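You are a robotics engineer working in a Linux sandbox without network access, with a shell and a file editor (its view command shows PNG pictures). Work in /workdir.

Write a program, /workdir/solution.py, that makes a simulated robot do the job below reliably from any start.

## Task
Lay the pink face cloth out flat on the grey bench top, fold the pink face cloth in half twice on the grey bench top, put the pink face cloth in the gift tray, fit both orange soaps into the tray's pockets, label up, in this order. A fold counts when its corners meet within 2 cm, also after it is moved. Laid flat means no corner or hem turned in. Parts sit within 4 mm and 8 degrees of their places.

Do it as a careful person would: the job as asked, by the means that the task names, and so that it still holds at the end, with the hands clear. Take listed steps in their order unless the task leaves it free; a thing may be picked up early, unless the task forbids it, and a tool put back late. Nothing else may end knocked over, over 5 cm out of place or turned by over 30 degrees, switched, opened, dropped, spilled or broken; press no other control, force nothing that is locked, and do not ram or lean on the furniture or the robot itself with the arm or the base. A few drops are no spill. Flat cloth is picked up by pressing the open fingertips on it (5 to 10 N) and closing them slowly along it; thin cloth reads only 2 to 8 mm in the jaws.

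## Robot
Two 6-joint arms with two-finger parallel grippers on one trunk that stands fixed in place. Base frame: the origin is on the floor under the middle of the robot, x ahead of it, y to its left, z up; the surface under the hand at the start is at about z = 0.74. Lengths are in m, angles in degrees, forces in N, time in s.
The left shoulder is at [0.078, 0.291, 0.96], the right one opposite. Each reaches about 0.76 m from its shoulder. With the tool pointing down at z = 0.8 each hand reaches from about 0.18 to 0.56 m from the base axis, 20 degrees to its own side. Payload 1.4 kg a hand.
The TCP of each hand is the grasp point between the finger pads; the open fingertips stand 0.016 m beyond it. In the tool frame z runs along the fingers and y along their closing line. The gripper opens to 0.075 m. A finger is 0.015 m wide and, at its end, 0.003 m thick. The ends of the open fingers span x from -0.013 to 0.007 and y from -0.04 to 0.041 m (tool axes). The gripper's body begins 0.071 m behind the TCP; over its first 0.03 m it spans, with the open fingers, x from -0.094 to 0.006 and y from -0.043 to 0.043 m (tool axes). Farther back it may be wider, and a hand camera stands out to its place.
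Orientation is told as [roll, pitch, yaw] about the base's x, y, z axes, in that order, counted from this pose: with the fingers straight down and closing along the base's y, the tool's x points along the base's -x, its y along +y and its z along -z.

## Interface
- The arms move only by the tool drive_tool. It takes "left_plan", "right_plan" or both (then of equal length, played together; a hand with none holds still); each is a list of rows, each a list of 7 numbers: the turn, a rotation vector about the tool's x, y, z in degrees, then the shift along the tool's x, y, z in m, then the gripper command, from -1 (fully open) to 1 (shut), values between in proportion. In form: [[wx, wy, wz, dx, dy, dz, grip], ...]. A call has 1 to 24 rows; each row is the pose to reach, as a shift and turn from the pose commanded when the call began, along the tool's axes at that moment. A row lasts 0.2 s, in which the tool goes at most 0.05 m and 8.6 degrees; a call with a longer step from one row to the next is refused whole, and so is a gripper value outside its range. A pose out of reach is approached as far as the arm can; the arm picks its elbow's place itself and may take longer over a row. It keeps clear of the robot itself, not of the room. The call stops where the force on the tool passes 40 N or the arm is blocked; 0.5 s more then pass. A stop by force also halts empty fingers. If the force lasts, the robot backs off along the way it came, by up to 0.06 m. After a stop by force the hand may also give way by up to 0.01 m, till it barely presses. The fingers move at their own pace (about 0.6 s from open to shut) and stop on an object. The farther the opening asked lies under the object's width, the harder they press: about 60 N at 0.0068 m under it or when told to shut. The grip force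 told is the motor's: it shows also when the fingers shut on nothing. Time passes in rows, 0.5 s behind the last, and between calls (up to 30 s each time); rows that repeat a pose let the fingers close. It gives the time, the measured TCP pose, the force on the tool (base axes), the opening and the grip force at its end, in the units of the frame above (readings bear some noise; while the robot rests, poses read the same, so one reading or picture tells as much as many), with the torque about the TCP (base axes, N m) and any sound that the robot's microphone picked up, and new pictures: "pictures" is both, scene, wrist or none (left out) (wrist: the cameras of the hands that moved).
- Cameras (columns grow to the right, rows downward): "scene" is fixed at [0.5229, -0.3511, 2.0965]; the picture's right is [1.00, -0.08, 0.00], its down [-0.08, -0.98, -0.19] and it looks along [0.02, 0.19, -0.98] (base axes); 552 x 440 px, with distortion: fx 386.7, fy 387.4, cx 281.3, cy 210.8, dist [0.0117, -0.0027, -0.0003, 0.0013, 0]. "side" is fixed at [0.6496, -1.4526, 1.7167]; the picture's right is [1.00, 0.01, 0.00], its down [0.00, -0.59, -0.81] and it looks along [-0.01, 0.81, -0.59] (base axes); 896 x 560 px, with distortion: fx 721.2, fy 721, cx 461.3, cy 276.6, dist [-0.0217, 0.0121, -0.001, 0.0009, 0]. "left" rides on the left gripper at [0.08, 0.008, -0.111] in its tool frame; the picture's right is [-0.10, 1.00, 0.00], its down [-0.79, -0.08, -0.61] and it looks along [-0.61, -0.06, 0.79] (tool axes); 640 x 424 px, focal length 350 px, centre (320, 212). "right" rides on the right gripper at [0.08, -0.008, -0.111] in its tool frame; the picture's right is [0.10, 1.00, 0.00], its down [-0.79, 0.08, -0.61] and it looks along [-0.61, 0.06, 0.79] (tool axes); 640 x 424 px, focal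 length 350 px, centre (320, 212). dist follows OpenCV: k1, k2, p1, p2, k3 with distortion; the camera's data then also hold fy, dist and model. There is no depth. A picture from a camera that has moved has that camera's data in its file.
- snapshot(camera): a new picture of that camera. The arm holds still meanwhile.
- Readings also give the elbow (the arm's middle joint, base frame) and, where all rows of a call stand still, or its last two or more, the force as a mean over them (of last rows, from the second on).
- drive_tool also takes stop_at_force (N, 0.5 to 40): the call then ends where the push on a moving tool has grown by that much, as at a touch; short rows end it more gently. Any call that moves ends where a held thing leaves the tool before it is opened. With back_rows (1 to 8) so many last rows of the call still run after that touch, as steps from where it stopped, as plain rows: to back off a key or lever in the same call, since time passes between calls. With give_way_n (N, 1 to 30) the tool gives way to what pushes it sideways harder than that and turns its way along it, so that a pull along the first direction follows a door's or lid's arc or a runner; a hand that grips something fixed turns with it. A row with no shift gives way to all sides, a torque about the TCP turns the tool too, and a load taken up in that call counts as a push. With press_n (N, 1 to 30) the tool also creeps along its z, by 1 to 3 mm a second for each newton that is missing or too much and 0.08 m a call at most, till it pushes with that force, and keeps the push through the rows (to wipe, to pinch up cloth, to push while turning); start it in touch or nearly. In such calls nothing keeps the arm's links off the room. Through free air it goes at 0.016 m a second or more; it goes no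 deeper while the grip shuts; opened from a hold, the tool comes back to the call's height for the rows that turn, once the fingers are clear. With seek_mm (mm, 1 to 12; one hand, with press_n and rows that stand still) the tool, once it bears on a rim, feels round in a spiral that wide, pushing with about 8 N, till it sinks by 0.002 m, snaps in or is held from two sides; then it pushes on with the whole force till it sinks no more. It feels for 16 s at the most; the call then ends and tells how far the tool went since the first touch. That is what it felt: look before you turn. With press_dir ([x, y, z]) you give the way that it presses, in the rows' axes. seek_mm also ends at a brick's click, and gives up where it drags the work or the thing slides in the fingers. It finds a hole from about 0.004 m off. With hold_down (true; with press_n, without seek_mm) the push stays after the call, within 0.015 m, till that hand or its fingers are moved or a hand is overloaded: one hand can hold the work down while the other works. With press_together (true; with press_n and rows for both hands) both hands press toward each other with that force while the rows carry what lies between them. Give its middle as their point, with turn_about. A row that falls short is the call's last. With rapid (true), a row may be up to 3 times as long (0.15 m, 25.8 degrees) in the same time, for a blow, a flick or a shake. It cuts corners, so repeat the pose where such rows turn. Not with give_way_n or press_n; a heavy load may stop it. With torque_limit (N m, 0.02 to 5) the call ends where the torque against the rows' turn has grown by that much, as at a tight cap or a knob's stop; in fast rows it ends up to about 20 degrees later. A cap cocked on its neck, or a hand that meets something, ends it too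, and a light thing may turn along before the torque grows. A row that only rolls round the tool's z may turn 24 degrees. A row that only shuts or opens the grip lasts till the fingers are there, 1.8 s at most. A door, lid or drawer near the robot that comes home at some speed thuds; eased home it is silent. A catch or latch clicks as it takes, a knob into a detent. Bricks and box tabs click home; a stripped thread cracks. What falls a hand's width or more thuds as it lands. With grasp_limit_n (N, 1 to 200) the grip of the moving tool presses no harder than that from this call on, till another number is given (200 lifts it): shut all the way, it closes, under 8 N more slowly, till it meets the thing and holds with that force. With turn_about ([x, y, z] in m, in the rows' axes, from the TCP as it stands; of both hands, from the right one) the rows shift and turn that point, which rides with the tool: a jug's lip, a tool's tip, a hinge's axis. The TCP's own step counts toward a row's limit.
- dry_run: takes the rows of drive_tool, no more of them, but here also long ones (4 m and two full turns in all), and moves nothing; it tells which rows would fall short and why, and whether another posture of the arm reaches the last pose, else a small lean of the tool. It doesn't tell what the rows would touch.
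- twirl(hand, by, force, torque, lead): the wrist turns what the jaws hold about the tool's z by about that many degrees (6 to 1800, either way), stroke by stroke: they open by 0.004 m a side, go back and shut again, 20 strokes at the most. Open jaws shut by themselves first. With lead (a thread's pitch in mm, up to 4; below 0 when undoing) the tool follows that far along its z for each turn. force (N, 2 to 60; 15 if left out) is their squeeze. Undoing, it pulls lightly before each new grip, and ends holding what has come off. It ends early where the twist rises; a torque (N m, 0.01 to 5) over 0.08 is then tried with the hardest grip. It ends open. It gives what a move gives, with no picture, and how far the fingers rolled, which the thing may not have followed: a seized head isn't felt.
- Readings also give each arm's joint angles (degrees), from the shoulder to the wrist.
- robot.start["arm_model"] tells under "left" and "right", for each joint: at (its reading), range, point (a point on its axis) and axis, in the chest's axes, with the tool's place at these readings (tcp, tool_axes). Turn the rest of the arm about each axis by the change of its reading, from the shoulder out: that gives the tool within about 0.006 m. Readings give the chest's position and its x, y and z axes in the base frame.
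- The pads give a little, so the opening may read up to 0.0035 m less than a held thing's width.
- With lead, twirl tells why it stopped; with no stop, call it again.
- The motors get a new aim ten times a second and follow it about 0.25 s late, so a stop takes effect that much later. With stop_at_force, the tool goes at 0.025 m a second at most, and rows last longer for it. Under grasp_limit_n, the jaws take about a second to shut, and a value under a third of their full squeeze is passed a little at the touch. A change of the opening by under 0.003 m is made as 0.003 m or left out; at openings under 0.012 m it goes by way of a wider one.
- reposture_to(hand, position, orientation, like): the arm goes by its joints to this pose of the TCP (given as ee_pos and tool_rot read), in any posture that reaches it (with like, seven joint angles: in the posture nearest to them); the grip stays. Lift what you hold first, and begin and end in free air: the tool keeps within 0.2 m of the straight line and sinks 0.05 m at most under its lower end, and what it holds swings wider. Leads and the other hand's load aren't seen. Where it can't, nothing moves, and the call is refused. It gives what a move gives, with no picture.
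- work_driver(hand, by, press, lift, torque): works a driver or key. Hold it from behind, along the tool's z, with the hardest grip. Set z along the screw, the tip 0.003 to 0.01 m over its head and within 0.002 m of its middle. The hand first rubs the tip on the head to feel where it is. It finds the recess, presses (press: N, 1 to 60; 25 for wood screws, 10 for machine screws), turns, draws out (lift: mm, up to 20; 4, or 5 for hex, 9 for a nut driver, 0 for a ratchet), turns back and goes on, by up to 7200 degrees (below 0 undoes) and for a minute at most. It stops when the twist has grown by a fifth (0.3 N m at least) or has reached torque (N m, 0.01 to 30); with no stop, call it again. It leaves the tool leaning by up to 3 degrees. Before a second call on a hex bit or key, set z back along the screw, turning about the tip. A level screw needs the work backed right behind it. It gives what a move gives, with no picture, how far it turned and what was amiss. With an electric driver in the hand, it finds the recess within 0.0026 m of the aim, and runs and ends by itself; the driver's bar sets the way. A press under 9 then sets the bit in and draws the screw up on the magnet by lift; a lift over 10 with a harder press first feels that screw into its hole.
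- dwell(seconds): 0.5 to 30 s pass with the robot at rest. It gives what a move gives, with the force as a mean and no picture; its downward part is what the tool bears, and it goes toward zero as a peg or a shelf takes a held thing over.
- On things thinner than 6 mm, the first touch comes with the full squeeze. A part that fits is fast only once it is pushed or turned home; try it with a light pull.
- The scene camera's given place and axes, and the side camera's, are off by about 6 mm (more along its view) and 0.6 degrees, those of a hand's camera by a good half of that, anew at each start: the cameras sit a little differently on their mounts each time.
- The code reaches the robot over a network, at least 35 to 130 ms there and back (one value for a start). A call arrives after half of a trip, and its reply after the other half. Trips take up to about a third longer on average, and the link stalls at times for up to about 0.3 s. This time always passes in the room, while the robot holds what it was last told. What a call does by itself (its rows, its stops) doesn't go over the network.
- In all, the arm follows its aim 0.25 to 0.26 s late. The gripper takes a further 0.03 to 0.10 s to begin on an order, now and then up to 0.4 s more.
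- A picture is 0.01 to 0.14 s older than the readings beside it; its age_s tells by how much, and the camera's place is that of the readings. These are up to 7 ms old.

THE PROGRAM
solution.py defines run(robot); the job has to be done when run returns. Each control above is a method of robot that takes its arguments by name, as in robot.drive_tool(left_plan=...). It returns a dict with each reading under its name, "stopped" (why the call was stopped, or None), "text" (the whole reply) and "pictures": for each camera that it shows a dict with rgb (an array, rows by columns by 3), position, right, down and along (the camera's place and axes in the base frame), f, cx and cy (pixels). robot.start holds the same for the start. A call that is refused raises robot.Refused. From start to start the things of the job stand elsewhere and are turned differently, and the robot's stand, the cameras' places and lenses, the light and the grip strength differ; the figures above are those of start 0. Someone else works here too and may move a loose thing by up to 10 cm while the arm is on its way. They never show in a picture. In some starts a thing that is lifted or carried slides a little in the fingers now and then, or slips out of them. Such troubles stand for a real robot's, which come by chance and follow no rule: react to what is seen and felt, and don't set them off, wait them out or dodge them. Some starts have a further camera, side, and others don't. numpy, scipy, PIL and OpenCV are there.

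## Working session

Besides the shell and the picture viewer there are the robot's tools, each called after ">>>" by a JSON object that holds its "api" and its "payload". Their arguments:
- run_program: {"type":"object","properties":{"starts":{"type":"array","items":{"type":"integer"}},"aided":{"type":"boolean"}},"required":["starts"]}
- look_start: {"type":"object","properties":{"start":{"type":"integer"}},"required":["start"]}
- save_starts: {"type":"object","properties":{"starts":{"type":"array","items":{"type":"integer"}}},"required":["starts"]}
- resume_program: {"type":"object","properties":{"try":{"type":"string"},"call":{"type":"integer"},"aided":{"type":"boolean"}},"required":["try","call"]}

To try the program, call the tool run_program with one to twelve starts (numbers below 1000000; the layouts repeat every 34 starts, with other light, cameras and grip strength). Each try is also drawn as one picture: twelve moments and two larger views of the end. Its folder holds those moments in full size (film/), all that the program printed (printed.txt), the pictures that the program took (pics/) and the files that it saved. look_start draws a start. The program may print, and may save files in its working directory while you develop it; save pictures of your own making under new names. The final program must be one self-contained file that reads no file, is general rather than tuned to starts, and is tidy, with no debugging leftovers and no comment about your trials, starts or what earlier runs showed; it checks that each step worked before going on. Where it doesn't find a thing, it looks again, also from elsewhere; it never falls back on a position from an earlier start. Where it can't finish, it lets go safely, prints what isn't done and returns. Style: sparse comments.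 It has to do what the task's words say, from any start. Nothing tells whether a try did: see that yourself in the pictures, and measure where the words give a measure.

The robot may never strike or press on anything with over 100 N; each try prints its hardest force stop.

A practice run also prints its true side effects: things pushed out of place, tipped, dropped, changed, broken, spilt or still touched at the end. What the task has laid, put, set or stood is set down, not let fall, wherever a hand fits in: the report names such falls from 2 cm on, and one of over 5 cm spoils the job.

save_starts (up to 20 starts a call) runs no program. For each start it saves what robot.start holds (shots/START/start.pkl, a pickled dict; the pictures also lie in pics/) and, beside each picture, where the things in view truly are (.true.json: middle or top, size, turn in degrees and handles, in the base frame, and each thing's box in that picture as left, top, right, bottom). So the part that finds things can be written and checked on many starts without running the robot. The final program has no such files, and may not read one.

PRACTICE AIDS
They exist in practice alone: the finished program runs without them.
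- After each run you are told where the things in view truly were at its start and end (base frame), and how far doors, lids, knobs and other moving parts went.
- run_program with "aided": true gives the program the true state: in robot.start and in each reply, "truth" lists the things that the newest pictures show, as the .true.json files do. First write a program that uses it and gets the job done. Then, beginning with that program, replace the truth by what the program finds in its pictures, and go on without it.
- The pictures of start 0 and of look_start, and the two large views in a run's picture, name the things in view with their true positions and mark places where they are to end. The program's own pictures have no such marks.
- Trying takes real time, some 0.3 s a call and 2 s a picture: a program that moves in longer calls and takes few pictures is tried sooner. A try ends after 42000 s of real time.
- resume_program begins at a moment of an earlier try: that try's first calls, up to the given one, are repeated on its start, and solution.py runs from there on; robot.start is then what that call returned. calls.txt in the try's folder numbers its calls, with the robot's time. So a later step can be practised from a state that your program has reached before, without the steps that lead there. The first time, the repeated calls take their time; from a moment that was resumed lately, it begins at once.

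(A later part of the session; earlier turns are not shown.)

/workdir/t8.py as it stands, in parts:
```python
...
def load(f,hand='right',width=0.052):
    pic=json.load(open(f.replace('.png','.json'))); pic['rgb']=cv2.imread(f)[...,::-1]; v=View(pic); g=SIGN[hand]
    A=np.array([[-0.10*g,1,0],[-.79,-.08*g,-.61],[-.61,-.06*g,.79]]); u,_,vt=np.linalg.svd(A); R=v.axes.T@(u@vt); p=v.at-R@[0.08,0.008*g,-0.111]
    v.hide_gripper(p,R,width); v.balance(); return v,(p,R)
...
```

```bash
cd /workdir; cat src/f_soap.py src/z_dev.py src/x14.py src/x15.py; cat keys.py
```

```text
# ---------------------------------------------------------------- the soaps

def seat_of(tray, pocket, flip=0, lift=0.0):
    """The pose of a soap in a pocket, or `lift` above that."""
    return carried(tray, (POCKETS[pocket] + UP * (SOAP[2] - POCKET_DEPTH + lift), rz(math.radians(90 + flip))))


def hand_for(soap, held):
    """The hand's pose that puts a soap, `held` so in its frame, at a pose."""
    R = soap[1] @ held[1].T
    return soap[0] - R @ held[0], R


def misfit(soap, tray, pocket):
    """How a soap lies off its seat: the shift in the tray's axes, the yaw and the tilt."""
    p, R = within(seat_of(tray, pocket), soap)
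    return p, wrap(bearing(R[:, 0]), 180), math.degrees(math.acos(min(R[2, 2], 1)))


class Soaps:
    def __init__(self, rig):
        self.rig = rig
        self.seated = set()

    def is_placed(self, soap, tray):
        return any(norm(misfit(soap, tray, k)[0][:2]) < 0.04 for k in self.seated)

    def survey(self):
        tray = self.rig.search(find_tray, 'the tray')
        soaps = self.rig.search(lambda view: [s for s in find_soaps(view) if not self.is_placed(s, tray)], 'a soap')
        log('SURVEY', NOW[0], tray[0], round(bearing(tray[1][:, 0])), [s[0] for s in soaps], DBG); DBG.clear()  #DEV
        return tray, soaps

    def plan(self, soap, tray):
        """Hand, hold, pocket and flip with which the hand reaches both the soap and its seat."""
        def strain(hand, p, R):
            out = np.r_[unit(p[:2] - base_of(hand)[:2]), 0]
            if not reaches(hand, p, R):
                return math.inf
            return 5 * sum(not reaches(hand, p + k * out + z * UP, R)
                           for k, z in ((-0.01, -0.01), (-0.025, 0), (0.015, 0.02), (0.03, 0.04)))

        plans = []
        for hand, yaw, pitch in itertools.product(HANDS, (90, -90, 0, 180), range(-36, 41, 4)):
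            R = tool(yaw, pitch)
            held = within((-TIP * R[:, 2] + 0.009 * abs(R[2, 0]) * UP, R), (np.zeros(3), np.eye(3)))
            cost = 0.6 * abs(pitch) + 6 * (yaw % 180 == 0) + strain(hand, *hand_for(soap, held))
            for pocket, flip in itertools.product({0, 1} - self.seated, (0, 180)) if cost < math.inf else ():
                plans.append((cost + strain(hand, *hand_for(seat_of(tray, pocket, flip), held)),
                              hand, held, pocket, flip))
        plans = [p for p in plans if p[0] < math.inf]
        return min(plans, key=lambda p: p[0])[1:] if plans else None

    def reach(self, hand, soap, held, lift=0.0):
        p, R = hand_for(soap, held)
        end = tips(p, R)
        return leaning(hand, end[:2], end[2] - BENCH + lift, R)

    def bring(self, hand, pose, step=0.012, within=0.001):
        """Go to a pose with care and take a picture there."""
        done = self.rig.move({hand: [(*pose, None)]}, step=step, hold=1)
        self.rig.settle([hand], within, 3)
        self.rig.stay([hand], pictures='wrist')
        dev_show(self.rig, hand, 'bring')  #DEV
        return done

    def look_for(self, hand, soap, tray):
        """The soap nearest to where one is expected, as the hand's camera sees it, or None."""
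        view, xy = self.rig.hand_view(hand), soap[0][:2]
        rough = sorted(find_soaps(view, xy - 0.17, xy + 0.17, soap[0][2]), key=lambda s: norm(s[0] - soap[0]))
        for guess in rough + [soap]:
            found = sight_soap(view, guess)
            log('  soap', guess[0], DBG, None if found is None else dev_pose(found)); DBG.clear()  #DEV
            if found is not None and not self.is_placed(found, tray):
                flip = 180 * (found[1][:, 0] @ soap[1][:, 0] < 0)
                return found[0], found[1] @ rz(math.radians(flip))
        return None

    def take(self, hand, soap, held, tray):
        """Grip a soap and lift it; returns how it then lies in the hand and where it lay, or None."""
        rig = self.rig
        size = 2 * abs(held[1][1]) @ SOAP
        rig.travel({hand: self.reach(hand, soap, held, 0.11)}, size + 0.018,
                   then={hand: [(*self.reach(hand, soap, held, 0.075), None)]}, hold=1, pictures='wrist')
        for look in range(4):
            seen = self.look_for(hand, soap, tray)
            if seen is None:
                return None
            soap, moved = seen, norm(seen[0] - soap[0])
            if look and moved < 0.008:
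                break
            self.bring(hand, self.reach(hand, soap, held, 0.06 if moved > 0.06 else 0.026), 0.02, 0.002)
        self.bring(hand, self.reach(hand, soap, held), 0.008, 0.002)
        log('  at soap', dev_pose(within(rig.pose(hand), sight_soap(rig.hand_view(hand), soap) or soap)), 'want', dev_pose(held), DBG); DBG.clear()  #DEV
        rig.grip([hand], 0.0, hold=3, grasp_limit_n=20)
        dev_show(rig, hand, 'grip')  #DEV
        if abs(rig.width(hand) - size) > 0.006:
            return None
        rig.move({hand: [(*self.reach(hand, soap, held, 0.056), None)]}, step=0.014, hold=1, pictures='wrist')
        held = self.in_hand(hand, rig.hand_view(hand), held)
        return held and (held, soap)

    def in_hand(self, hand, view, held):
        """How the soap now lies in the hand; None if it is gone."""
        if self.rig.width(hand) < 0.03:
            return None
        pose = self.rig.pose(hand)
        seen = sight_soap(view, carried(pose, held), 0.005)
        log('  held', None if seen is None else dev_pose(within(pose, seen)), DBG); DBG.clear()  #DEV
        return held if seen is None else within(pose, seen)

    def take_stock(self, hand, held, tray):
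        """How the soap lies in the hand and where the tray is, by the last picture; None if either is lost."""
        view = self.rig.hand_view(hand)
        held = self.in_hand(hand, view, held)
        if held is None:
            return None
        view.hide(points_of(carried(self.rig.pose(hand), held), CUBE * (SOAP + 0.001)))
        tray = sight_tray(view, tray)
        log('  tray', None if tray is None else dev_pose(tray), DBG); DBG.clear()  #DEV
        return tray and (held, tray)

    def set_in(self, hand, held, tray, pocket, flip):
        """Steer the held soap over the pocket by sight and circle it in; returns the tray's pose, or None."""
        rig = self.rig

        def at(xy, height):
            p, R = seat_of(tray, pocket, flip, POCKET_DEPTH + height)
            return self.reach(hand, (p + np.r_[xy, 0], R), held)

        if not rig.travel({hand: at((0, 0), 0.037)}, hold=1, pictures='wrist'):
            return None
        looks, pushes, pushed = 0, 0, False
        while pushes < 6 and looks < 8:
            stock = self.take_stock(hand, held, tray)
            if stock is None:
                return None
            held, tray = stock
            soap = carried(rig.pose(hand), held)
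            off, yaw, tilt = misfit(soap, tray, pocket)
            log(f'  MISFIT {off * 1000} {yaw:.1f} {tilt:.1f} | {dev_misfit()}')  #DEV
            bias = 0.002 * bool(pushes) * heading(120 * pushes)
            looks += 1
            if pushed and off[2] < POCKET_DEPTH - 0.0028 and abs(off[:2]).max() < 0.0035:
                rig.grip([hand], rig.width(hand) + 0.009, hold=2)
                rig.move({hand: [(*self.reach(hand, soap, held, 0.035), None)]}, step=0.01, hold=1, pictures='wrist')
                return tray
            if pushed:
                rig.move({hand: [(*at(bias, 0.012), None)]}, step=0.01)
                looks, pushes, pushed = 0, pushes + 1, False
            elif (off[2] < POCKET_DEPTH + 0.01 and abs(yaw) < 2 + 0.5 * looks
                  and norm(soap[0][:2] - seat_of(tray, pocket)[0][:2] - bias) < 0.001 + 0.0004 * looks):
                radii = np.array([0, 2, 3, 4, 4, 5, 5, 6, 6, 7, 7, 7, 6, 5, 4, 2, 0]) / 1000
                rig.move({hand: [(*at(bias + r * heading(51 * k), -0.003 - 0.0005 * k), None)
                                 for k, r in enumerate(radii)]}, step=0.007, hold=1, pictures='wrist')
                dev_show(rig, hand, 'lower')  #DEV
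                looks, pushed = 0, True
                continue
            self.bring(hand, at(bias, 0.02 if norm(off[:2]) > 0.015 else 0.006))
        return None

    def put_back(self, hand, held, soap):
        rig = self.rig
        rig.rise([hand], 0.09)
        rig.travel({hand: self.reach(hand, soap, held, 0.05)})
        rig.move({hand: [(*self.reach(hand, soap, held, -0.002), None)]}, step=0.01, hold=1)
        rig.grip([hand], rig.width(hand) + 0.015, hold=2)

    def is_seated(self, hand, tray, pocket):
        view = self.rig.hand_view(hand)
        soap, tray = sight_soap(view, seat_of(tray, pocket), 0.004), sight_tray(view, tray)
        if soap is None or tray is None:
            log('  SEATED?', DBG); DBG.clear()  #DEV
            return False
        off, yaw, tilt = misfit(soap, tray, pocket)
        log(f'  SEATED {off * 1000} {yaw:.1f} {tilt:.1f} | {dev_misfit()}', DBG); DBG.clear()  #DEV
        return abs(off[:2]).max() < 0.004 and off[2] < 0.0025 and abs(yaw) < 6 and tilt < 10

    def move_one(self, soap, tray, hand, held, pocket, flip):
        log('PLAN', hand, dev_pose(held), pocket, flip)  #DEV
        taken = self.take(hand, soap, held, tray)
        if taken:
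            tray = self.set_in(hand, taken[0], tray, pocket, flip)
            if tray and self.is_seated(hand, tray, pocket):
                self.seated.add(pocket)
            elif self.rig.width(hand) > 0.03 and self.rig.squeeze(hand) > 3:
                self.put_back(hand, *taken)

    def fill(self):
        for _ in range(VAR.get('soap_attempts', 8)):
            tray, soaps = self.survey()
            for soap in soaps:
                plan = self.plan(soap, tray)
                if plan:
                    self.move_one(soap, tray, *plan)
                    break
            if len(self.seated) == 2:
                return
        raise Failed(f'{2 - len(self.seated)} of the soaps not seated')
import time, traceback
np.set_printoptions(precision=3, suppress=True, linewidth=220)
LOG = open('log.txt', 'w'); T0 = time.time(); TRUTH = {}; NOW = [0]; VAR = {}
def log(*a): print(*a, file=LOG, flush=True)
def dev_reply(r):
    NOW[0] = r.get('time_s', NOW[0])
    soaps = []
    for t in r.get('truth') or []:
        TRUTH[t['name']] = t
        if 'guest soap' in t['name']: soaps.append(t)
    if soaps: TRUTH['soaps'] = soaps
    extra = [l for l in r['text'].split('\n') if l.startswith(('stopped', 'left hand', 'right hand', 'sound', 'heard'))]
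    if extra: log('  |', str(extra)[:230])
def dev_show(rig, hands, tag):
    for h in ([hands] if isinstance(hands, str) else hands):
        p, R = rig.pose(h); L = rig.reply
        log(f"  {tag:7s} t={L['time_s']:.0f} {h[0]} p={p} e={((p - rig.arms[h].goal[0]) * 1000).round(1)} rot={np.round(L[h + '_tool_rot'])} F={np.round(L.get(h + '_mean force', L[h + '_wrist_force']))} w={L[h + '_width']} ff={L[h + '_finger_force']}")
def dev_side(rig):
    try: dev_reply(rig.robot.snapshot(camera='side'))
    except Exception: pass
def dev_outline(o):
    c = TRUTH.get('pink face cloth'); s = ''
    if c:
        oc = np.array(c['own_corners']); s = f"open={c['lies_open']} top={c['top_z']} oc={oc.round(3).tolist()}"
    log(f"LOOK t={NOW[0]:.0f}/{time.time() - T0:.0f} area={o.area / CLOTH ** 2:.2f} angles={[round(k.angle) for k in o.corners]} {s}")
def dev_gaps(tag, u, v):
    c = TRUTH.get('pink face cloth')
    if not c: return
    oc = np.array(c['own_corners']); B = np.array([u, v])
    log('GAPS', tag, ' '.join(f"{i}-{j}:{((B @ (oc[i, :2] - oc[j, :2])) * 1000).round().astype(int).tolist()}" for i, j in ((1, 0), (2, 3), (0, 3), (1, 2))), 'z', ((oc[:, 2] - BENCH) * 1000).round().astype(int).tolist(), 'max', round(1000 * max(norm(a[:2] - b[:2]) for a in oc for b in oc)))
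def which(robot):
    k = np.array(robot.start['pictures']['scene']['position'])
    return min(KEYS, key=lambda i: np.linalg.norm(KEYS[i] - k))

def dev_pose(pose): return f"{(pose[0] * 1000).round(1)} {Rot.from_matrix(pose[1]).as_euler('xyz', degrees=True).round(1)}".replace('  ', ' ')
def dev_misfit():
    t = TRUTH.get('wooden gift tray')
    if not t: return ''
    tray = level_pose(t['centre'], 0.772, t['yaw'])
    fits = [(misfit(level_pose(s['centre'], s['centre'][2], s['yaw']), tray, k), s['tilt']) for s in TRUTH.get('soaps', []) for k in (0, 1)]
    return ' '.join(f"true {(f[0][0] * 1000).round(1)} {f[0][1]:.0f} {f[1]}" for f in fits if norm(f[0][0][:2]) < 0.04) + f" tray {t['centre'][:2]} {t['yaw']}"

def dev_resync(rig):
    for h in HANDS:
        R = tool(55 * SIGN[h]); p = over((0.21, 0.53 * SIGN[h]), 0.17, R)
        rig.reply = rig.robot.reposture_to(hand=h, position=p.tolist(), orientation=Rot.from_matrix(R @ DOWN).as_euler('xyz', degrees=True).tolist())
        rig.arms[h].sent = rig.arms[h].goal = (p, R)
def true_pairs(u, v):
    """fold 1: {hand: top - bottom}"""
    oc = np.array(TRUTH['pink face cloth']['own_corners']); k = np.argsort(-oc[:, :2] @ v); out = {}
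    for h, pair in zip(HANDS, (k[:2], k[2:])):
        b, t = pair[np.argsort(oc[pair, 2])]; out[h] = (t, b)
    return out
def dev_state(tag, u, v):
    c = TRUTH['pink face cloth']; oc = np.array(c['own_corners']); B = np.array([u, v]); P = VAR.get('pairs')
    if not P: return
    r = lambda a: np.round(np.asarray(a) * 1000).astype(int).tolist()
    A, Bq, C, D = P['right'][1], P['right'][0], P['left'][0], P['left'][1]
    d = lambda i, j: r(B @ (oc[i, :2] - oc[j, :2]))
    far = norm(oc[A, :2] - oc[D, :2]) > 0.15
    log('ST', tag, f"B-A{d(Bq, A)} C-D{d(C, D)}" if far else f"B{d(Bq, A)} C{d(C, A)} D{d(D, A)} max={round(1000 * max(norm(a[:2] - b[:2]) for a in oc for b in oc))}",
        'z', r(oc[[A, Bq, C, D], 2] - BENCH), 'A', r(B @ oc[A, :2]), *(['D', r(B @ oc[D, :2])] if far else []), 'top', r(c['top_z'] - BENCH), f't={NOW[0]:.0f}')
    SHOTS.append((NOW[0], tag, oc[[A, Bq, C, D]].tolist())); __import__('json').dump(SHOTS, open('shots.json', 'w'))
SHOTS = []
dev_gaps = dev_state
def dev_track(tag, job, u, v):
    """own corners (ordered as at the flat look) and fingertips, in u, v"""
    oc = np.array(TRUTH['pink face cloth']['own_corners'])[VAR['order']]; B = np.array([u, v])
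    r = lambda a: np.round(np.asarray(a) * 1000).astype(int).tolist()
    f = lambda p: r(np.r_[B @ p[:2], p[2] - BENCH])
    log('TR', tag, 'L tip', f(tips(*job.rig.pose('left'))), 'C', f(oc[0]), 'D', f(oc[3]), 'sh', r(B @ job.shift['left']), '| R tip', f(tips(*job.rig.pose('right'))), 'B', f(oc[1]), 'A', f(oc[2]), 'sh', r(B @ job.shift['right']), 'top', r(TRUTH['pink face cloth']['top_z'] - BENCH))
def dev_order(quad):
    oc = np.array(TRUTH['pink face cloth']['own_corners'])[:, :2]
    VAR['order'] = k = [int(np.argmin(np.linalg.norm((oc - oc.mean(0)) - (q - quad.mean(0)), axis=1))) for q in quad]
    VAR['pairs'] = dict(left=(k[0], k[3]), right=(k[1], k[2]))
def dev_bite(job, spots, u, v):
    job.rig.stay(HANDS, pictures='wrist'); dev_reply(job.rig.robot.snapshot(camera='scene')); dev_track('pinch', job, u, v)
    oc = np.array(TRUTH['pink face cloth']['own_corners'])[VAR['order']]
    log('BITE', *[f"{h[0]} gauged {(s.at - s.mark) @ u * 1000:.0f} true {265 - (oc[j, :2] - oc[i, :2]) @ u * 1000:.0f}" for (h, s), (i, j) in zip(spots.items(), ((0, 3), (1, 2)))])

def defaults():
    VAR.update(k=1, attempts=10, corner=15, soap_attempts=5, looks=5, feel=4.0, bias={1:0.001,2:0.001,4:-0.003}, low1=0, low2=0.013, unstep=0.009, unpush=1.5, post=0.01,
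               o=-0.0105, past=-0.0035, skew=-0.002, slide=0.115, top=0.145, topx=-0.04, push1=6.0, step1=0.003, most=0.72, d1=0.027, s1=0.022, least=14, h1=0.024, shut=0.0012,
               lay=((0.06, [(0.045, 0.018), (0.028, 0.004)]), (0.03, [(0.008, 0)]), (0.02, [(0, 0)]), (0.02, [(-0.001, 0)]), (0.02, [(-0.001, 0)])), d2=0.034, s2=0.05, step2=0.006, least2=0, h2=0.03, out2=20, past2=-0.002, u2=0.002, push2=8.0,
               d3=0.046, step3=0.012, out3=35, back3=-0.005, s3=0.045, push3=8.0, down=[(0.06,0.15),(0.055,0.105),(0.035,0.07),(0.012,0.046),(0.002,0.032)], unstep3=0.006, low3=0.013)
def views(job, targets, u, v, tag, slopes):
    for slope in slopes:
        goals={h:job.outlook(h,xy,way,slope,0.17) for h,(xy,way) in targets.items()}; goals={h:g for h,g in goals.items() if g}
        if goals and job.rig.travel(goals,SPAN,hold=1,pictures='wrist'): dev_state(f'{tag}{slope}',u,v)
        else: log('  no view',tag,slope)
def after_stow(job):
    o=job.look(); a=bearing(job.tray[0]-base_of('right'))+35; w=heading(a+wrap(bearing(job.tray[1][:,0])-a,90)); dev_state('stow',-left_of(w),w)
    d=o.centre-points_of(job.tray,BED)[:2]; q=o.quad(); log('off centre',(d@-left_of(w)).round(3),(d@w).round(3),round(wrap(bearing(q[1]-q[0])-bearing(w),90)),'area',round(o.area/CLOTH**2,3)); return o,norm(d),w
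def run(robot):
    try: main(robot)
    except Exception: log('  | EXC',traceback.format_exc()[-600:])
STARTS=[2,3,12,19,22,26,5,9,10,8,4,33]
def main(robot):
    dev_reply(robot.start); n=which(robot); i=STARTS.index(n) if n in STARTS else 0; defaults()
    V=dict(low1=[0,0.008][i%2]); VAR.update(V); log('VAR',V)
    rig=Rig(robot); job=Cloth(rig)
    for _ in range(2):
        VAR['pairs']=None
        o=job.spread(); q,u,v=job.frame_of(o)
        job.first_fold(o); o=job.look()
        if o.area<0.58*CLOTH**2: break
    else: return
    q,u,v=job.frame_of(o); dev_state('fold1',u,v)
    views(job,dict(left=(q[3],-v),right=(q[2],v)),u,v,'strip',(35,55)); rig.park(['right'])
    for _ in range(2):
        job.second_fold(o); o=job.look(); dev_state('fold2',u,v)
        if o.area<0.34*CLOTH**2: break
    else: return
    q,u,v=job.frame_of(o)
    views(job,dict(right=(q[2],v)),u,v,'pack',(30,46,60))
    job.stow(o); o,_,w=after_stow(job); q=o.quad(); c=q[np.argmax(q@(-left_of(w)-w))]
    views(job,{'right':(c,w)},-left_of(w),w,'tray',(38,55))
    if i%3==1 or n==22: Soaps(rig).fill()
    rig.park()
KEYS= {0: [0.5229, -0.3511, 2.0965], 1: [0.714, -0.3639, 2.1057], 2: [0.797, -0.1178, 2.093], 3: [0.4942, 0.3049, 2.0258], 4: [0.6223, -0.3479, 2.1127], 5: [0.4034, -0.0348, 2.1077], 6: [0.5946, 0.2754, 2.0359], 7: [0.5277, 0.2607, 2.0621], 8: [0.7397, -0.2101, 2.1163], 9: [0.6429, -0.1826, 2.1044], 10: [0.7607, 0.1437, 2.0873], 11: [0.8035, 0.1129, 2.0745], 12: [0.7441, -0.4067, 2.0466], 13: [0.3264, -0.0575, 2.0821], 14: [0.7221, 0.1651, 2.0787], 15: [0.4911, -0.2925, 2.0989], 16: [0.6945, -0.3607, 2.138], 17: [0.5243, -0.3061, 2.1474], 18: [0.1679, 0.4354, 2.1281], 19: [0.8094, 0.187, 2.0704], 20: [0.43, -0.2379, 2.1285], 21: [0.7866, 0.2136, 2.0382], 22: [0.6829, 0.2871, 2.0397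], 23: [0.7053, 0.2442, 2.0534], 24: [0.7151, 0.3512, 2.0177], 25: [0.1763, 0.2641, 2.0189], 26: [0.6223, 0.2111, 2.0816], 27: [0.5901, 0.2713, 2.0471], 28: [0.7445, -0.4944, 2.0152], 29: [0.3325, 0.0525, 2.1316], 30: [0.454, 0.0749, 2.1238], 31: [0.2004, -0.1664, 2.0695], 32: [0.5699, -0.2863, 2.107], 33: [0.4721, 0.2937, 2.0472]}
```

```bash
cd /workdir; ls runs | awk -F_ '{print $1}' | uniq -c | tr '\n' ' '; echo; for r in 026 027 028; do for d in runs/${r}_*; do echo "== $d"; grep -E "^ST (fold1|fold2|stow|held)|^VAR" $d/log.txt | cut -c1-150; done; done
```

```text
      1 003       3 004      12 005      12 006      12 007       6 008      12 009      12 010       8 011       6 012      12 013      12 014       1 015      12 016       1 017       1 018       1 019       1 020       1 021       1 022       1 023       1 024       1 025      12 026       1 027      12 028       1 029 
== runs/026_start10
VAR {'low2': 0, 's2': 0.05, 'kinds': ['corner', 'spine', 'open']}
ST fold1 B-A[1, -7] C-D[15, -12] z [3, 16, 15, 3] A [473, 6] D [461, 273] top 24 t=126
ST fold2 B[0, -8] C[8, -7] D[-5, 6] max=18 z [3, 8, 14, 27] A [477, -24] top 43 t=179
ST held B[1, -8] C[16, -8] D[8, -5] max=18 z [7, 15, 26, 25] A [462, 12] top 39 t=203
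ST held B[27, -36] C[20, -25] D[8, -3] max=48 z [13, 22, 34, 37] A [471, 64] top 41 t=237
ST held B[10, -53] C[8, -72] D[-3, -73] max=75 z [3, 2, 18, 27] A [487, 189] top 51 t=269
== runs/026_start12
VAR {'low2': 0, 's2': 0.05, 'kinds': ['open', 'tubes', 'corner']}
ST fold1 B-A[0, -8] C-D[12, -10] z [3, 15, 16, 3] A [470, 44] D [453, 311] top 23 t=155
ST fold2 B[-1, -7] C[-11, -6] D[-20, 7] max=24 z [3, 10, 22, 24] A [464, -5] top 40 t=200
ST held B[7, 7] C[-4, -6] D[-11, 3] max=18 z [3, 13, 32, 29] A [469, 113] top 39 t=231
ST held B[2, -6] C[-16, -9] D[-36, 17] max=47 z [3, 8, 20, 52] A [497, 9] top 52 t=276
ST held B[8, -8] C[9, -21] D[3, -12] max=23 z [1, 10, 19, 25] A [457, -35] top 35 t=321
== runs/026_start19
VAR {'low2': 0.013, 's2': 0.05, 'kinds': ['tubes', 'corner', 'spine']}
ST fold1 B-A[-12, -3] C-D[10, -13] z [3, 11, 9, 5] A [488, 2] D [483, 269] top 19 t=137
ST fold2 B[-10, -6] C[-16, -5] D[-25, 2] max=25 z [3, 9, 16, 24] A [500, 0] top 41 t=180
ST held B[-12, -5] C[-17, -3] D[-22, 7] max=23 z [3, 9, 16, 23] A [502, -47] top 43 t=205
ST held B[21, -1] C[23, -11] D[18, -4] max=26 z [1, 23, 32, 31] A [461, 11] top 38 t=240
ST held B[28, -31] C[27, -25] D[16, -8] max=44 z [14, 23, 33, 47] A [446, 86] top 47 t=273
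== runs/026_start2
VAR {'low2': 0, 's2': 0.03, 'kinds': ['open', 'tubes', 'corner']}
ST fold1 B-A[-2, -9] C-D[10, -11] z [3, 16, 16, 4] A [444, 7] D [427, 275] top 23 t=126
ST fold2 B[-1, -10] C[1, 0] D[-2, 16] max=26 z [3, 11, 18, 23] A [446, 8] top 40 t=167
ST held B[1, 5] C[3, -5] D[3, 5] max=10 z [4, 10, 28, 24] A [448, 27] top 43 t=193
ST held B[-8, -3] C[-8, 6] D[-7, 21] max=24 z [3, 10, 22, 30] A [454, 21] top 48 t=231
ST held B[-14, -3] C[18, 4] D[23, 9] max=38 z [2, 8, 19, 19] A [441, 51] top 42 t=271
== runs/026_start22
VAR {'low2': 0, 's2': 0.075, 'kinds': ['tubes', 'corner', 'spine']}
ST fold1 B-A[-1, -10] C-D[16, -10] z [3, 13, 15, 3] A [472, 20] D [463, 286] top 23 t=121
ST fold2 B[-2, -10] C[-28, -23] D[-41, -16] max=44 z [3, 13, 19, 25] A [463, 22] top 37 t=162
ST held B[1, -16] C[-6, -32] D[-12, -25] max=32 z [9, 23, 28, 29] A [437, 79] top 33 t=198
ST held B[-21, -34] C[-49, -47] D[-58, -31] max=67 z [3, 7, 16, 21] A [518, 100] top 36 t=233
== runs/026_start26
VAR {'low2': 0.013, 's2': 0.075, 'kinds': ['tubes', 'corner', 'spine']}
ST fold1 B-A[-38, -25] C-D[14, -35] z [3, 8, 8, 3] A [482, -104] D [478, 163] top 25 t=153
ST fold2 B[-33, -32] C[-11, 38] D[-106, 98] max=153 z [3, 8, 12, 32] A [480, -106] top 43 t=197
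ST held B[-41, -21] C[1, 38] D[-62, 118] max=142 z [3, 8, 12, 34] A [435, -229] top 40 t=238
== runs/026_start3
VAR {'low2': 0.013, 's2': 0.03, 'kinds': ['open', 'tubes', 'corner']}
ST fold1 B-A[-11, -7] C-D[6, -9] z [4, 15, 18, 3] A [490, 41] D [479, 309] top 19 t=148
ST fold2 B[-10, -4] C[-7, 19] D[-13, 29] max=33 z [4, 11, 20, 29] A [488, 13] top 50 t=192
ST held B[1, 7] C[-2, 15] D[-10, 22] max=23 z [3, 10, 23, 24] A [479, 138] top 42 t=221
ST held B[-10, -20] C[-15, -2] D[68, 110] max=137 z [3, 3, 20, 3] A [509, 15] top 40 t=255
ST held B[-7, -7] C[4, -13] D[5, 77] max=91 z [3, 10, 26, 3] A [518, 14] top 45 t=291
== runs/026_start33
VAR {'low2': 0.013, 's2': 0.075, 'kinds': ['spine', 'open', 'tubes']}
ST fold1 B-A[-10, -13] C-D[5, -17] z [3, 17, 19, 7] A [484, 24] D [474, 293] top 25 t=131
ST fold2 B[-9, -13] C[-6, -3] D[-19, 0] max=19 z [3, 9, 18, 25] A [494, 27] top 41 t=172
ST held B[-11, -13] C[-3, 1] D[-9, 11] max=24 z [3, 11, 16, 24] A [495, 2] top 40 t=203
ST held B[1, 8] C[2, 1] D[0, 3] max=8 z [3, 12, 26, 28] A [489, 37] top 41 t=239
ST held B[-18, -15] C[-14, 17] D[-13, 31] max=47 z [3, 3, 17, 21] A [512, -5] top 51 t=278
== runs/026_start4
VAR {'low2': 0, 's2': 0.075, 'kinds': ['spine', 'open', 'tubes']}
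ST fold1 B-A[-9, -10] C-D[7, -16] z [3, 12, 21, 3] A [486, -2] D [472, 266] top 22 t=109
ST fold2 B[-10, -9] C[-18, 0] D[-34, 13] max=36 z [3, 12, 19, 33] A [487, 9] top 54 t=145
ST held B[-11, -9] C[-16, 1] D[-25, 24] max=36 z [3, 12, 18, 31] A [481, -4] top 46 t=172
ST held B[17, -18] C[2, -40] D[7, -43] max=43 z [2, 3, 6, 13] A [474, 152] top 45 t=215
ST held B[10, -51] C[-34, -23] D[-22, -60] max=63 z [3, 5, 21, 39] A [495, 131] top 50 t=252
== runs/026_start5
VAR {'low2': 0, 's2': 0.03, 'kinds': ['corner', 'spine', 'open']}
ST fold1 B-A[-7, -5] C-D[4, -5] z [3, 11, 17, 3] A [484, -34] D [475, 233] top 23 t=141
ST fold2 B[-7, -2] C[-11, 6] D[-13, 18] max=22 z [3, 11, 23, 24] A [452, -83] top 53 t=183
ST held B[0, -9] C[6, -17] D[2, -11] max=18 z [5, 12, 21, 20] A [420, 75] top 42 t=207
ST held B[-23, -27] C[-51, -27] D[-53, -3] max=58 z [4, 8, 20, 22] A [489, 88] top 37 t=239
ST held B[-9, -33] C[-7, -55] D[-5, -42] max=55 z [3, 3, 41, 31] A [433, 217] top 51 t=276
== runs/026_start8
VAR {'low2': 0.013, 's2': 0.05, 'kinds': ['spine', 'open', 'tubes']}
ST fold1 B-A[-6, -5] C-D[12, -12] z [3, 15, 6, 3] A [515, -52] D [511, 217] top 25 t=124
ST fold2 B[-5, -6] C[-7, -8] D[-23, 7] max=24 z [3, 10, 19, 22] A [520, -55] top 44 t=169
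ST held B[-5, -6] C[-6, -7] D[-15, 16] max=25 z [3, 10, 20, 25] A [529, -78] top 42 t=201
ST held B[4, 1] C[0, -16] D[-2, -2] max=18 z [3, 15, 37, 28] A [506, -97] top 42 t=236
ST held B[-11, -2] C[-19, -3] D[-26, 16] max=32 z [5, 12, 21, 23] A [535, -18] top 49 t=281
== runs/026_start9
VAR {'low2': 0.013, 's2': 0.03, 'kinds': ['corner', 'spine', 'open']}
ST fold1 B-A[12, -10] C-D[17, -13] z [3, 3, 15, 3] A [488, 79] D [478, 348] top 30 t=190
ST fold2 B[14, -9] C[12, 8] D[-10, 18] max=35 z [3, 3, 19, 21] A [491, 91] top 58 t=234
ST held B[1, -1] C[26, -9] D[5, 4] max=27 z [6, 5, 26, 18] A [489, 77] top 58 t=260
ST held B[1, -14] C[17, -10] D[104, 101] max=129 z [28, 9, 49, 6] A [411, -77] top 63 t=295
ST held B[4, -13] C[-37, -18] D[65, 129] max=161 z [17, 6, 33, 3] A [502, 38] top 50 t=328
== runs/027_start10
ST fold2 B[0, -8] C[8, -7] D[-5, 6] max=18 z [3, 8, 14, 27] A [478, -7] top 43 t=179
ST held B[-1, -6] C[9, -18] D[-4, -18] max=20 z [3, 3, 9, 34] A [486, 34] top 48 t=203
ST stow B[-2, -15] C[4, -15] D[-7, -1] max=17 z [9, 12, 24, 38] A [581, 272] top 45 t=222
== runs/028_start10
VAR {'low1': 0}
ST fold1 B-A[3, -5] C-D[4, -8] z [3, 16, 8, 3] A [479, -2] D [475, 265] top 27 t=135
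ST fold2 B[3, -5] C[11, 3] D[-2, 14] max=20 z [3, 9, 22, 24] A [476, -41] top 41 t=200
ST held B[1, -5] C[18, -5] D[6, 2] max=19 z [3, 6, 28, 29] A [483, 19] top 45 t=236
ST stow B[7, 7] C[16, 7] D[8, 19] max=21 z [8, 20, 44, 45] A [576, 257] top 50 t=255
== runs/028_start12
VAR {'low1': 0}
ST fold1 B-A[-28, -7] C-D[-6, -13] z [3, 11, 11, 3] A [520, -76] D [511, 191] top 22 t=155
ST fold2 B[-27, -6] C[-3, 2] D[7, 10] max=38 z [3, 11, 9, 16] A [525, -76] top 35 t=222
ST held B[-19, 6] C[7, 4] D[12, -7] max=34 z [6, 20, 20, 46] A [515, -42] top 46 t=256
ST stow B[-25, 4] C[1, 7] D[6, 17] max=34 z [38, 46, 41, 51] A [350, 288] top 62 t=275
== runs/028_start19
VAR {'low1': 0.008}
ST fold1 B-A[-9, -7] C-D[4, -14] z [3, 9, 9, 3] A [485, -19] D [473, 246] top 17 t=139
ST fold2 B[-7, -6] C[-10, 4] D[-4, 23] max=30 z [3, 10, 19, 25] A [483, -23] top 39 t=200
ST held B[-6, -4] C[0, 6] D[6, 20] max=26 z [3, 5, 31, 31] A [482, 12] top 38 t=229
ST stow B[4, 13] C[2, 22] D[12, 40] max=42 z [8, 19, 34, 44] A [615, -188] top 50 t=247
== runs/028_start2
VAR {'low1': 0}
ST fold1 B-A[-1, -8] C-D[2, -11] z [3, 16, 17, 5] A [456, -5] D [443, 263] top 29 t=125
ST fold2 B[-1, -7] C[-17, 2] D[36, 103] max=117 z [3, 14, 19, 3] A [450, -5] top 39 t=193
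ST held B[-3, -2] C[-18, -9] D[53, 101] max=117 z [3, 10, 40, 3] A [444, 117] top 40 t=223
ST stow B-A[8, 5] C-D[-46, -153] z [8, 23, 37, 31] A [653, -150] D [682, 4] top 55 t=243
== runs/028_start22
VAR {'low1': 0}
ST fold1 B-A[-12, -6] C-D[-3, -12] z [3, 13, 21, 3] A [473, 26] D [470, 295] top 21 t=258
ST fold2 B[-12, -5] C[-18, -4] D[-20, 7] max=21 z [3, 11, 17, 26] A [471, 2] top 41 t=327
ST held B[-10, 7] C[-10, 5] D[-13, 4] max=14 z [3, 8, 15, 38] A [460, 65] top 40 t=362
ST stow B[1, 14] C[-6, 8] D[-6, 18] max=19 z [8, 14, 18, 30] A [675, -55] top 47 t=382
== runs/028_start26
VAR {'low1': 0.008}
== runs/028_start3
VAR {'low1': 0.008}
ST fold1 B-A[-6, -2] C-D[-9, -8] z [5, 15, 18, 3] A [480, -26] D [478, 238] top 23 t=200
ST fold2 B-A[-6, -2] C-D[-52, -178] z [4, 14, 30, 3] A [486, -27] D [520, 159] top 35 t=264
ST fold2 B[-4, -4] C[-16, 2] D[31, 8] max=47 z [3, 11, 20, 7] A [482, -26] top 52 t=321
ST stow B[0, -6] C[-11, -12] D[13, 29] max=47 z [3, 11, 20, 7] A [314, 367] top 52 t=335
== runs/028_start33
VAR {'low1': 0.008}
ST fold1 B-A[-3, -1] C-D[-20, -4] z [3, 14, 19, 5] A [492, -26] D [500, 240] top 26 t=273
ST fold2 B[-2, -2] C[8, 5] D[24, 24] max=36 z [3, 10, 14, 18] A [522, -32] top 37 t=342
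ST held B[2, 1] C[17, -5] D[34, 11] max=35 z [3, 10, 26, 29] A [522, -69] top 39 t=363
ST stow B[1, -6] C[11, -8] D[27, 7] max=29 z [8, 15, 28, 32] A [585, -34] top 51 t=381
== runs/028_start4
VAR {'low1': 0}
ST fold1 B-A[-12, -3] C-D[-11, -9] z [3, 12, 13, 3] A [497, -49] D [491, 219] top 21 t=103
ST fold2 B[-11, -2] C[-12, 0] D[-2, 11] max=16 z [3, 12, 23, 24] A [501, -49] top 39 t=169
ST held B[-12, 2] C[-2, -1] D[7, 11] max=21 z [3, 7, 34, 35] A [506, -5] top 41 t=208
ST stow B[5, 9] C[7, 7] D[17, 20] max=26 z [8, 15, 25, 26] A [350, 375] top 49 t=226
== runs/028_start5
VAR {'low1': 0}
ST fold1 B-A[6, -1] C-D[1, -2] z [3, 16, 16, 3] A [475, -54] D [473, 213] top 25 t=134
ST fold2 B[6, -2] C[13, 23] D[10, 41] max=43 z [3, 13, 18, 25] A [479, -91] top 41 t=198
ST held B[7, -2] C[15, 16] D[15, 33] max=36 z [5, 14, 28, 26] A [482, 0] top 48 t=228
ST stow B-A[9, -9] C-D[-16, -129] z [8, 24, 39, 38] A [659, -83] D [681, 72] top 54 t=246
== runs/028_start8
VAR {'low1': 0.008}
ST fold1 B-A[-6, -8] C-D[-4, -9] z [3, 16, 13, 4] A [524, -54] D [522, 207] top 22 t=122
ST fold2 B[-5, -8] C[-5, -7] D[-5, 7] max=15 z [3, 9, 19, 26] A [539, -53] top 37 t=188
ST held B[-6, 1] C[-3, -4] D[2, 4] max=9 z [3, 8, 14, 34] A [530, -50] top 42 t=210
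ST stow B[2, 16] C[3, 10] D[5, 23] max=24 z [8, 16, 23, 28] A [642, -219] top 50 t=229
== runs/028_start9
VAR {'low1': 0.008}
ST fold1 B-A[6, -11] C-D[17, -10] z [3, 11, 12, 3] A [436, 183] D [422, 446] top 25 t=183
ST fold2 B[5, -11] C[-10, -14] D[-25, 2] max=32 z [3, 11, 16, 26] A [426, 163] top 42 t=258
ST held B[5, -10] C[-6, -9] D[-15, -3] max=21 z [3, 3, 9, 40] A [382, 253] top 40 t=298
ST stow B[66, -19] C[57, -32] D[45, -18] max=68 z [7, 38, 35, 38] A [390, 403] top 48 t=317
```

```bash
cd /workdir; for f in x9 x10 x12 x13 x16 x18; do echo "#### $f"; cat src/$f.py | cut -c1-200; done; python3 -c "
import json,glob
t=json.load(open(sorted(glob.glob('shots/4/pics/*scene*.true.json'))[0]))
print(t if not isinstance(t,list) else [x for x in t if 'cloth' in x['name']])" | cut -c1-1500
```

```text
#### x9
STARTS=[2,3,12,19,22,26,5,9,10,8,4,33]
def main(robot):
    dev_reply(robot.start); n=which(robot); i=STARTS.index(n) if n in STARTS else 0
    VAR.update(lift=[0.03,0.12,0.22][i%3], rel=[0.03,0.05][i%2], d1=[0.014,0.02,0.026][i//4], top1=[0.085,0.11][i//2%2],
               d2=[0.02,0.03][i%2], s2=[0.035,0.05,0.065][i%3], roll2=[0,-5][i//6], top2=[0.08,0.1][i//2%2],
               d3=[0.025,0.035][i//2%2], s3=[0.035,0.06][i%2], roll3=8, side='B')
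    log('VAR',VAR)
    job=Job(robot)
    t=TRUTH['wooden gift tray']; d=heading(t['yaw']); top=max((np.array(t['centre'][:2])+a*0.134*d+b*0.103*left_of(d))[1] for a in (1,-1) for b in (1,-1))
    job.near[1]=max(0.15,top+0.15)
    o=job.spread(); q,u,v=job.frame_of(o)
    job.first_fold(o); o=job.find_cloth(); dev_gaps('fold1',u,v)
    if o.area>0.68*CLOTH**2: return
    job.second_fold(o); o=job.find_cloth(); dev_gaps('fold2',u,v)
    if o.area>0.42*CLOTH**2: return
    t=TRUTH['gift tray']; c=np.array(t['top'][:2])
    job.stow(o,c-job.shift['right'],t['yaw']); job.rig.stay(['right'],pictures='wrist'); job.find_cloth()
    r=rz(math.radians(wrap(t['yaw']-bearing(u),90)))[:2,:2]; dev_gaps('stow',r@u,r@v); log('off centre',np.array(TRUTH['pink face cloth']['centre'][:2])-c)
def run(robot):
    try: main(robot)
    except Exception: log('  | EXC',traceback.format_exc()[-500:])
#### x10
STARTS=[2,3,12,19,22,26,5,9,10,8,4,33]
def main(robot):
    dev_reply(robot.start); n=which(robot); i=STARTS.index(n) if n in STARTS else 0
    VAR.update(k=i, pinches='BCDEF', attempts=7, lift=[0.03,0.07][i%2], hang=[0.30,0.32][i//6], laystep=[0.022,0.04][i//2%2], d1=[0.02,0.026][i//3%2], lean1=7,
               d2=[0.03,0.036][i%2], s2=[0.045,0.065][i//2%2], lean2=[10,16][i//4%2],
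               d3=[0.035,0.045][i//2%2], lean3=[20,32][i%2])
    log('VAR',VAR)
    job=Job(robot)
    t=TRUTH['wooden gift tray']; d=heading(t['yaw']); top=max((np.array(t['centre'][:2])+a*0.134*d+b*0.103*left_of(d))[1] for a in (1,-1) for b in (1,-1))
    job.near[1]=max(0.135,top+0.155)
    o=job.spread(); q,u,v=job.frame_of(o); VAR['pinches']='DE'
    job.first_fold(o); o=job.find_cloth(); dev_gaps('fold1',u,v)
    if o.area>0.68*CLOTH**2: return
    job.second_fold(o); o=job.find_cloth(); dev_gaps('fold2',u,v)
    if o.area>0.34*CLOTH**2: return
    t=TRUTH['gift tray']; c=np.array(t['top'][:2])
    job.stow(o,c-0.5*job.shift['right'],t['yaw']); job.rig.stay(['right'],pictures='wrist'); job.find_cloth()
    a=bearing(c-base_of('right')[:2]); w=heading(a+35+wrap(t['yaw']-a-35,90)); dev_gaps('stow',-left_of(w),w); log('off centre',np.array(TRUTH['pink face cloth']['centre'][:2])-c)
def run(robot):
    try: main(robot)
    except Exception: log('  | EXC',traceback.format_exc()[-500:])
#### x12
def main(robot):
    dev_reply(robot.start); S=Soaps(Rig(robot)); rig=S.rig; rng=np.random.default_rng(which(robot))
    tray,soaps=S.survey(); soap=soaps[0]; hand,held,pocket,flip=S.plan(soap,tray)
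    log('PLAN',dev_pose(held)); held=S.take(hand,soap,held,tray)
    rig.travel({hand:S.reach(hand,seat_of(tray,pocket,flip,0.045),held)},hold=1,pictures='wrist')
    def look():
        nonlocal held,tray
        view=rig.hand_view(hand); held=S.in_hand(hand,view,held); s=carried(rig.pose(hand),held); view.hide(points_of(s,CUBE*(SOAP+0.001)))
        tray=sight_tray(view,tray) or tray; DBG.clear(); off,yaw,tilt=misfit(s,tray,pocket)
        return off,f"{(off*1000).round(1)} {yaw:.0f} {tilt:.0f} "+dev_misfit().split(' tray')[0]
    def at(x,y,z,tx=0,ty=0):
        seat=seat_of(tray,pocket,0,POCKET_DEPTH)
        pose=carried(seat,(np.array([x,y,z])/1000,ry(math.radians(tx))@rx(-math.radians(ty))@rz(math.radians(flip))))
        return (*S.reach(hand,pose,held),None)
    look(); S.bring(hand,at(0,0,12)[:2]); look()
    for trial in range(9):
        var='BCD'[(trial+which(robot))%3]; dx,dy=2.5*heading(rng.uniform(0,360))
        S.bring(hand,at(dx,dy,6)[:2],within=0.0015); _,a=look()
        if var=='B':
            path=[at(dx,dy,-3)]+[at(*(np.array([dx,dy])+r*heading(51*k)),-3-k*0.55) for k,r in enumerate([2,3,4,4,5,5,6,6,7,7,7,6,5,4,2,0])]
            rig.move({hand:path},step=0.007,hold=1,pictures='wrist')
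        elif var=='C':
            def dev(s):
                w=hand_for(carried(seat_of(tray,pocket,0,POCKET_DEPTH),(np.zeros(3),ry(math.radians(5*s[0]))@rx(-math.radians(6*s[1]))@rz(math.radians(flip)))),held)
                return norm(turn_between(w[1],at(0,0,0,5*s[0],6*s[1])[1]))+0.001*rng.random()
            sx,sy=min(itertools.product((1,-1),(1,-1)),key=dev)
            path=[at(dx-4*sx,dy-4*sy,9,5*sx,6*sy),at(dx-4*sx,dy-4*sy,8,5*sx,6*sy),at(dx-4*sx,dy-4*sy,-4,5*sx,6*sy),at(dx+4*sx,dy+4*sy,-7,5*sx,6*sy),at(dx+3*sx,dy+3*sy,-9),at(dx,dy,-12)]
            rig.move({hand:path},step=0.004,hold=1,pictures='wrist')
        else:
            rig.move({hand:[at(dx,dy,-7)]},step=0.004,hold=1,pictures='wrist'); off,b=look(); a+=' -> '+b
            if off[2]>0.004:
                e=np.array([dx,dy])-off[:2]*1000; o=e-5*unit(off[:2])
                rig.move({hand:[at(*o,-8),at(*o,-10),at(*e,-12)]},step=0.003,hold=1,pictures='wrist')
        off,b=look(); log('TRIAL',var,'OK ' if off[2]<0.004 else 'bad',a,'=>',b, TRUTH['wooden gift tray']['centre'][:2],np.round(rig.reply[hand+'_wrist_force']))
        p,R=rig.arms[hand].goal; rig.move({hand:[(p+0.022*UP,R,None)]},step=0.01)
def run(robot):
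    try: main(robot)
    except Exception: log('  | EXC',traceback.format_exc()[-500:])
#### x13

STARTS=[2,3,12,19,22,26,5,9,10,8,4,33]
def main(robot):
    dev_reply(robot.start); n=which(robot); i=STARTS.index(n) if n in STARTS else 0
    VAR.update(k=i, attempts=10, corner=[15,15,-15][i%3], soap_attempts=3,
               o=[0.008,0.012][i%2], skew=[0.0,0.008][i//2%2], past=0.005,
               d2=0.033, s2=0.065, lean2=13, past2=0.003, u2=0.007,
               d3=[0.03,0.04][i//2%2], lean3=[40,50][i//6],
               down=[[(0.09,0.125),(0.08,0.095),(0.04,0.055),(0.01,0.028),(0,0.017)],[(0.14,0.15),(0.135,0.12),(0.09,0.09),(0.045,0.055),(0.01,0.028),(0,0.017)]][i%2])
    VAR.update([dict(slide=0.065,top=0.145,topx=0.0),dict(slide=0.045,top=0.145,topx=0.02),dict(slide=0.0,top=0.11,topx=0.08)][i//4])
    log('VAR',{k:v for k,v in VAR.items() if k in('corner','o','skew','d3','lean3','slide')})
    rig=Rig(robot); job=Cloth(rig)
    for _ in range(2):
        o=job.spread(); q,u,v=job.frame_of(o)
        job.first_fold(o); o=job.look(); dev_gaps('fold1',u,v)
        if o.area<0.58*CLOTH**2: break
    else: return
    for _ in range(2):
        job.second_fold(o); o=job.look(); dev_gaps('fold2',u,v)
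        if o.area<0.34*CLOTH**2: break
    else: return
    for _ in range(2):
        job.stow(o); o=job.look(); a=bearing(job.tray[0]-base_of('right'))+35; w=heading(a+wrap(bearing(job.tray[1][:,0])-a,90)); dev_gaps('stow',-left_of(w),w)
        d=o.centre-points_of(job.tray,BED)[:2]; log('off centre',d@-left_of(w),d@w)
        if norm(d)<0.1: break
    else: return
    Soaps(rig).fill(); job.look(); dev_gaps('end',-left_of(w),w)
def run(robot):
    try: main(robot)
    except Exception: log('  | EXC',traceback.format_exc()[-500:])
#### x16

def mid_fold(job,o,hand='left',w0=0.045,ku=0.0,lean=40,push=5.0,way=1,rapid=True,kv=0.0,pitch=0):
    rig=job.rig; quad,u,v=job.frame_of(o); c=quad.mean(0)+ku*u+kv*v
    ends=[(quad[0]+quad[3])/2,(quad[1]+quad[2])/2]
    R=job.steady(hand,(c,bearing(u),0),(ends[0],bearing(u),0),(ends[1],bearing(u),0))[0]
    sh=[]
    for e in ends:
        for k in range(2):
            ps=job.paths({hand:[(e,0.05)]},{hand:R})[hand]
            (rig.travel({hand:ps[0][:2]},w0,hold=1,pictures='wrist') if k==0 else rig.move({hand:ps},hold=1,pictures='wrist'))
            ch=job.sight(hand,o.points,e,0.04,0.04,0.008)
            if ch is not None and norm(ch)<0.012: break
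        sh.append(job.shift[hand].copy())
    job.shift[hand]=(sh[0]+sh[1])/2
    job.carry({hand:[(c,0.05),(c,0.025)]},{hand:R},hold=1); rig.settle([hand],0.001,3)
    job.carry({hand:[(c,0.003)]},{hand:R},0.008)
    job.carry({hand:[(c,0.003)]},{hand:R},push=push,hold=1,pictures='wrist'); dev_track('touch',job,u,v)
    job.carry({hand:[(c,0.003,w) for w in [*np.linspace(w0,0.016,10),0.003]]},{hand:R},push=push,hold=3,pictures='wrist'); dev_track('pinch',job,u,v)
    t=way*v; a=c-0.05*t
    job.carry({hand:[(c,0.05),(c-0.02*t,0.1),(a,0.165)]},{hand:R},hold=3,pictures='wrist'); dev_track('hang0',job,u,v)
    for p,l in ((30,0),(-20,0),(pitch,lean)):
        R2=tool(bearing(u),p,-way*l)
        job.carry({hand:[(a,0.165)]},{hand:R2},hold=4,pictures='wrist'); dev_track(f'hang {p} {l}',job,u,v)
    if rapid:
        job.carry({hand:[(a,0.15),(a,0.15),(a+0.07*t,0.12),(a+0.14*t,0.07),(a+0.17*t,0.045)]},{hand:R2},0.12,rapid=True,pictures='wrist')
    else:
        job.carry({hand:[(a,0.135),(a+0.06*t,0.11),(a+0.11*t,0.08),(a+0.16*t,0.05)]},{hand:R2},0.025,pictures='wrist')
    dev_track('half',job,u,v); e=a+0.185*t
    job.carry({hand:[(e,0.028)]},{hand:R2},hold=1,pictures='wrist'); dev_track('down',job,u,v)
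    job.carry({hand:[(e,0.03,0.02),(e+0.008*t,0.036,0.04),(e+0.025*t,0.05,0.05),(e+0.035*t,0.09)]},{hand:R2},0.012,pictures='wrist'); dev_state('free',u,v)
#### x18
def peek(job,hand,target,yaw,pitch,dist,roll=0):
    """camera `dist` from target, which is seen 12 degrees above the picture's middle (clear of the fingers)"""
    rig=job.rig; R=tool(yaw,pitch,roll); ray=R@unit([-0.33,0,0.94]); cam=np.r_[target[:2]+job.shift[hand],target[2]]-dist*ray
    p=cam-R@[0.08,0,-0.111]; end=tips(p,R); log('peek',hand,yaw,pitch,'tips z',round(end[2]-BENCH,3),reaches(hand,p,R))
    if end[2]-BENCH<0.05: p=p+(0.05-end[2]+BENCH)*UP
    if reaches(hand,p,R): rig.rise([hand],0.09); rig.travel({hand:(p,R)},SPAN,hold=1,pictures='wrist')
def main(robot):
    dev_reply(robot.start); defaults()
    rig=Rig(robot); dev_resync(rig); job=Cloth(rig)
    o=job.look(); q,u,v=job.frame_of(o)
    t=np.r_[q[3]-0.0*v,BENCH+0.015]
    for yaw,pitch in ((-135,20),(-125,30),(-110,38),(-90,38)): peek(job,'left',t,yaw,pitch,0.2)
    rig.park()
    for yaw,pitch in ((105,38),(110,30)): peek(job,'right',t,yaw,pitch,0.2)
{'time_s': 0.0, 'things': [{'name': 'pink face cloth', 'centre': [0.625, 0.208, 0.755], 'corners': [[0.502, 0.247, 0.746], [0.527, 0.112, 0.743], [0.731, 0.12, 0.753], [0.672, 0.267, 0.761]], 'top_z': 0.793, 'own_corners': [[0.624, 0.242, 0.742], [0.502, 0.247, 0.746], [0.527, 0.112, 0.743], [0.686, 0.118, 0.743]], 'lies_open': 0.48, 'box': [286, 117, 334, 167]}, {'name': 'grey bench top', 'top': [0.545, -0.18, 0.74], 'size': [1.18, 0.78], 'yaw': -90.0}, {'name': 'gift tray', 'top': [0.438, -0.208, 0.745], 'size': [0.194, 0.194], 'yaw': -79.0}, {'name': 'wooden gift tray', 'centre': [0.444, -0.238, 0.756], 'size': [0.268, 0.206, 0.032], 'yaw': -79.0, 'tilt': 0, 'foot_top_z': [0.74, 0.772], 'box':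 [219, 194, 273, 261]}, {'name': 'lemongrass guest soap', 'centre': [0.237, -0.267, 0.754], 'size': [0.052, 0.04, 0.02], 'yaw': -87.0, 'tilt': 0, 'foot_top_z': [0.744, 0.764], 'box': [191, 216, 203, 230]}, {'name': 'lemongrass guest soap', 'centre': [0.241, -0.345, 0.754], 'size': [0.052, 0.04, 0.02], 'yaw': -87.0, 'tilt': 0, 'foot_top_z': [0.744, 0.764], 'box': [186, 234, 199, 248]}, {'name': 'white soap tray', 'centre': [0.239, -0.306, 0.744], 'size': [0.17, 0.066, 0.008], 'yaw': -87.0, 'tilt': 0, 'foot_top_z': [0.74, 0.748], 'box': [184, 212, 208, 253]}]}
```

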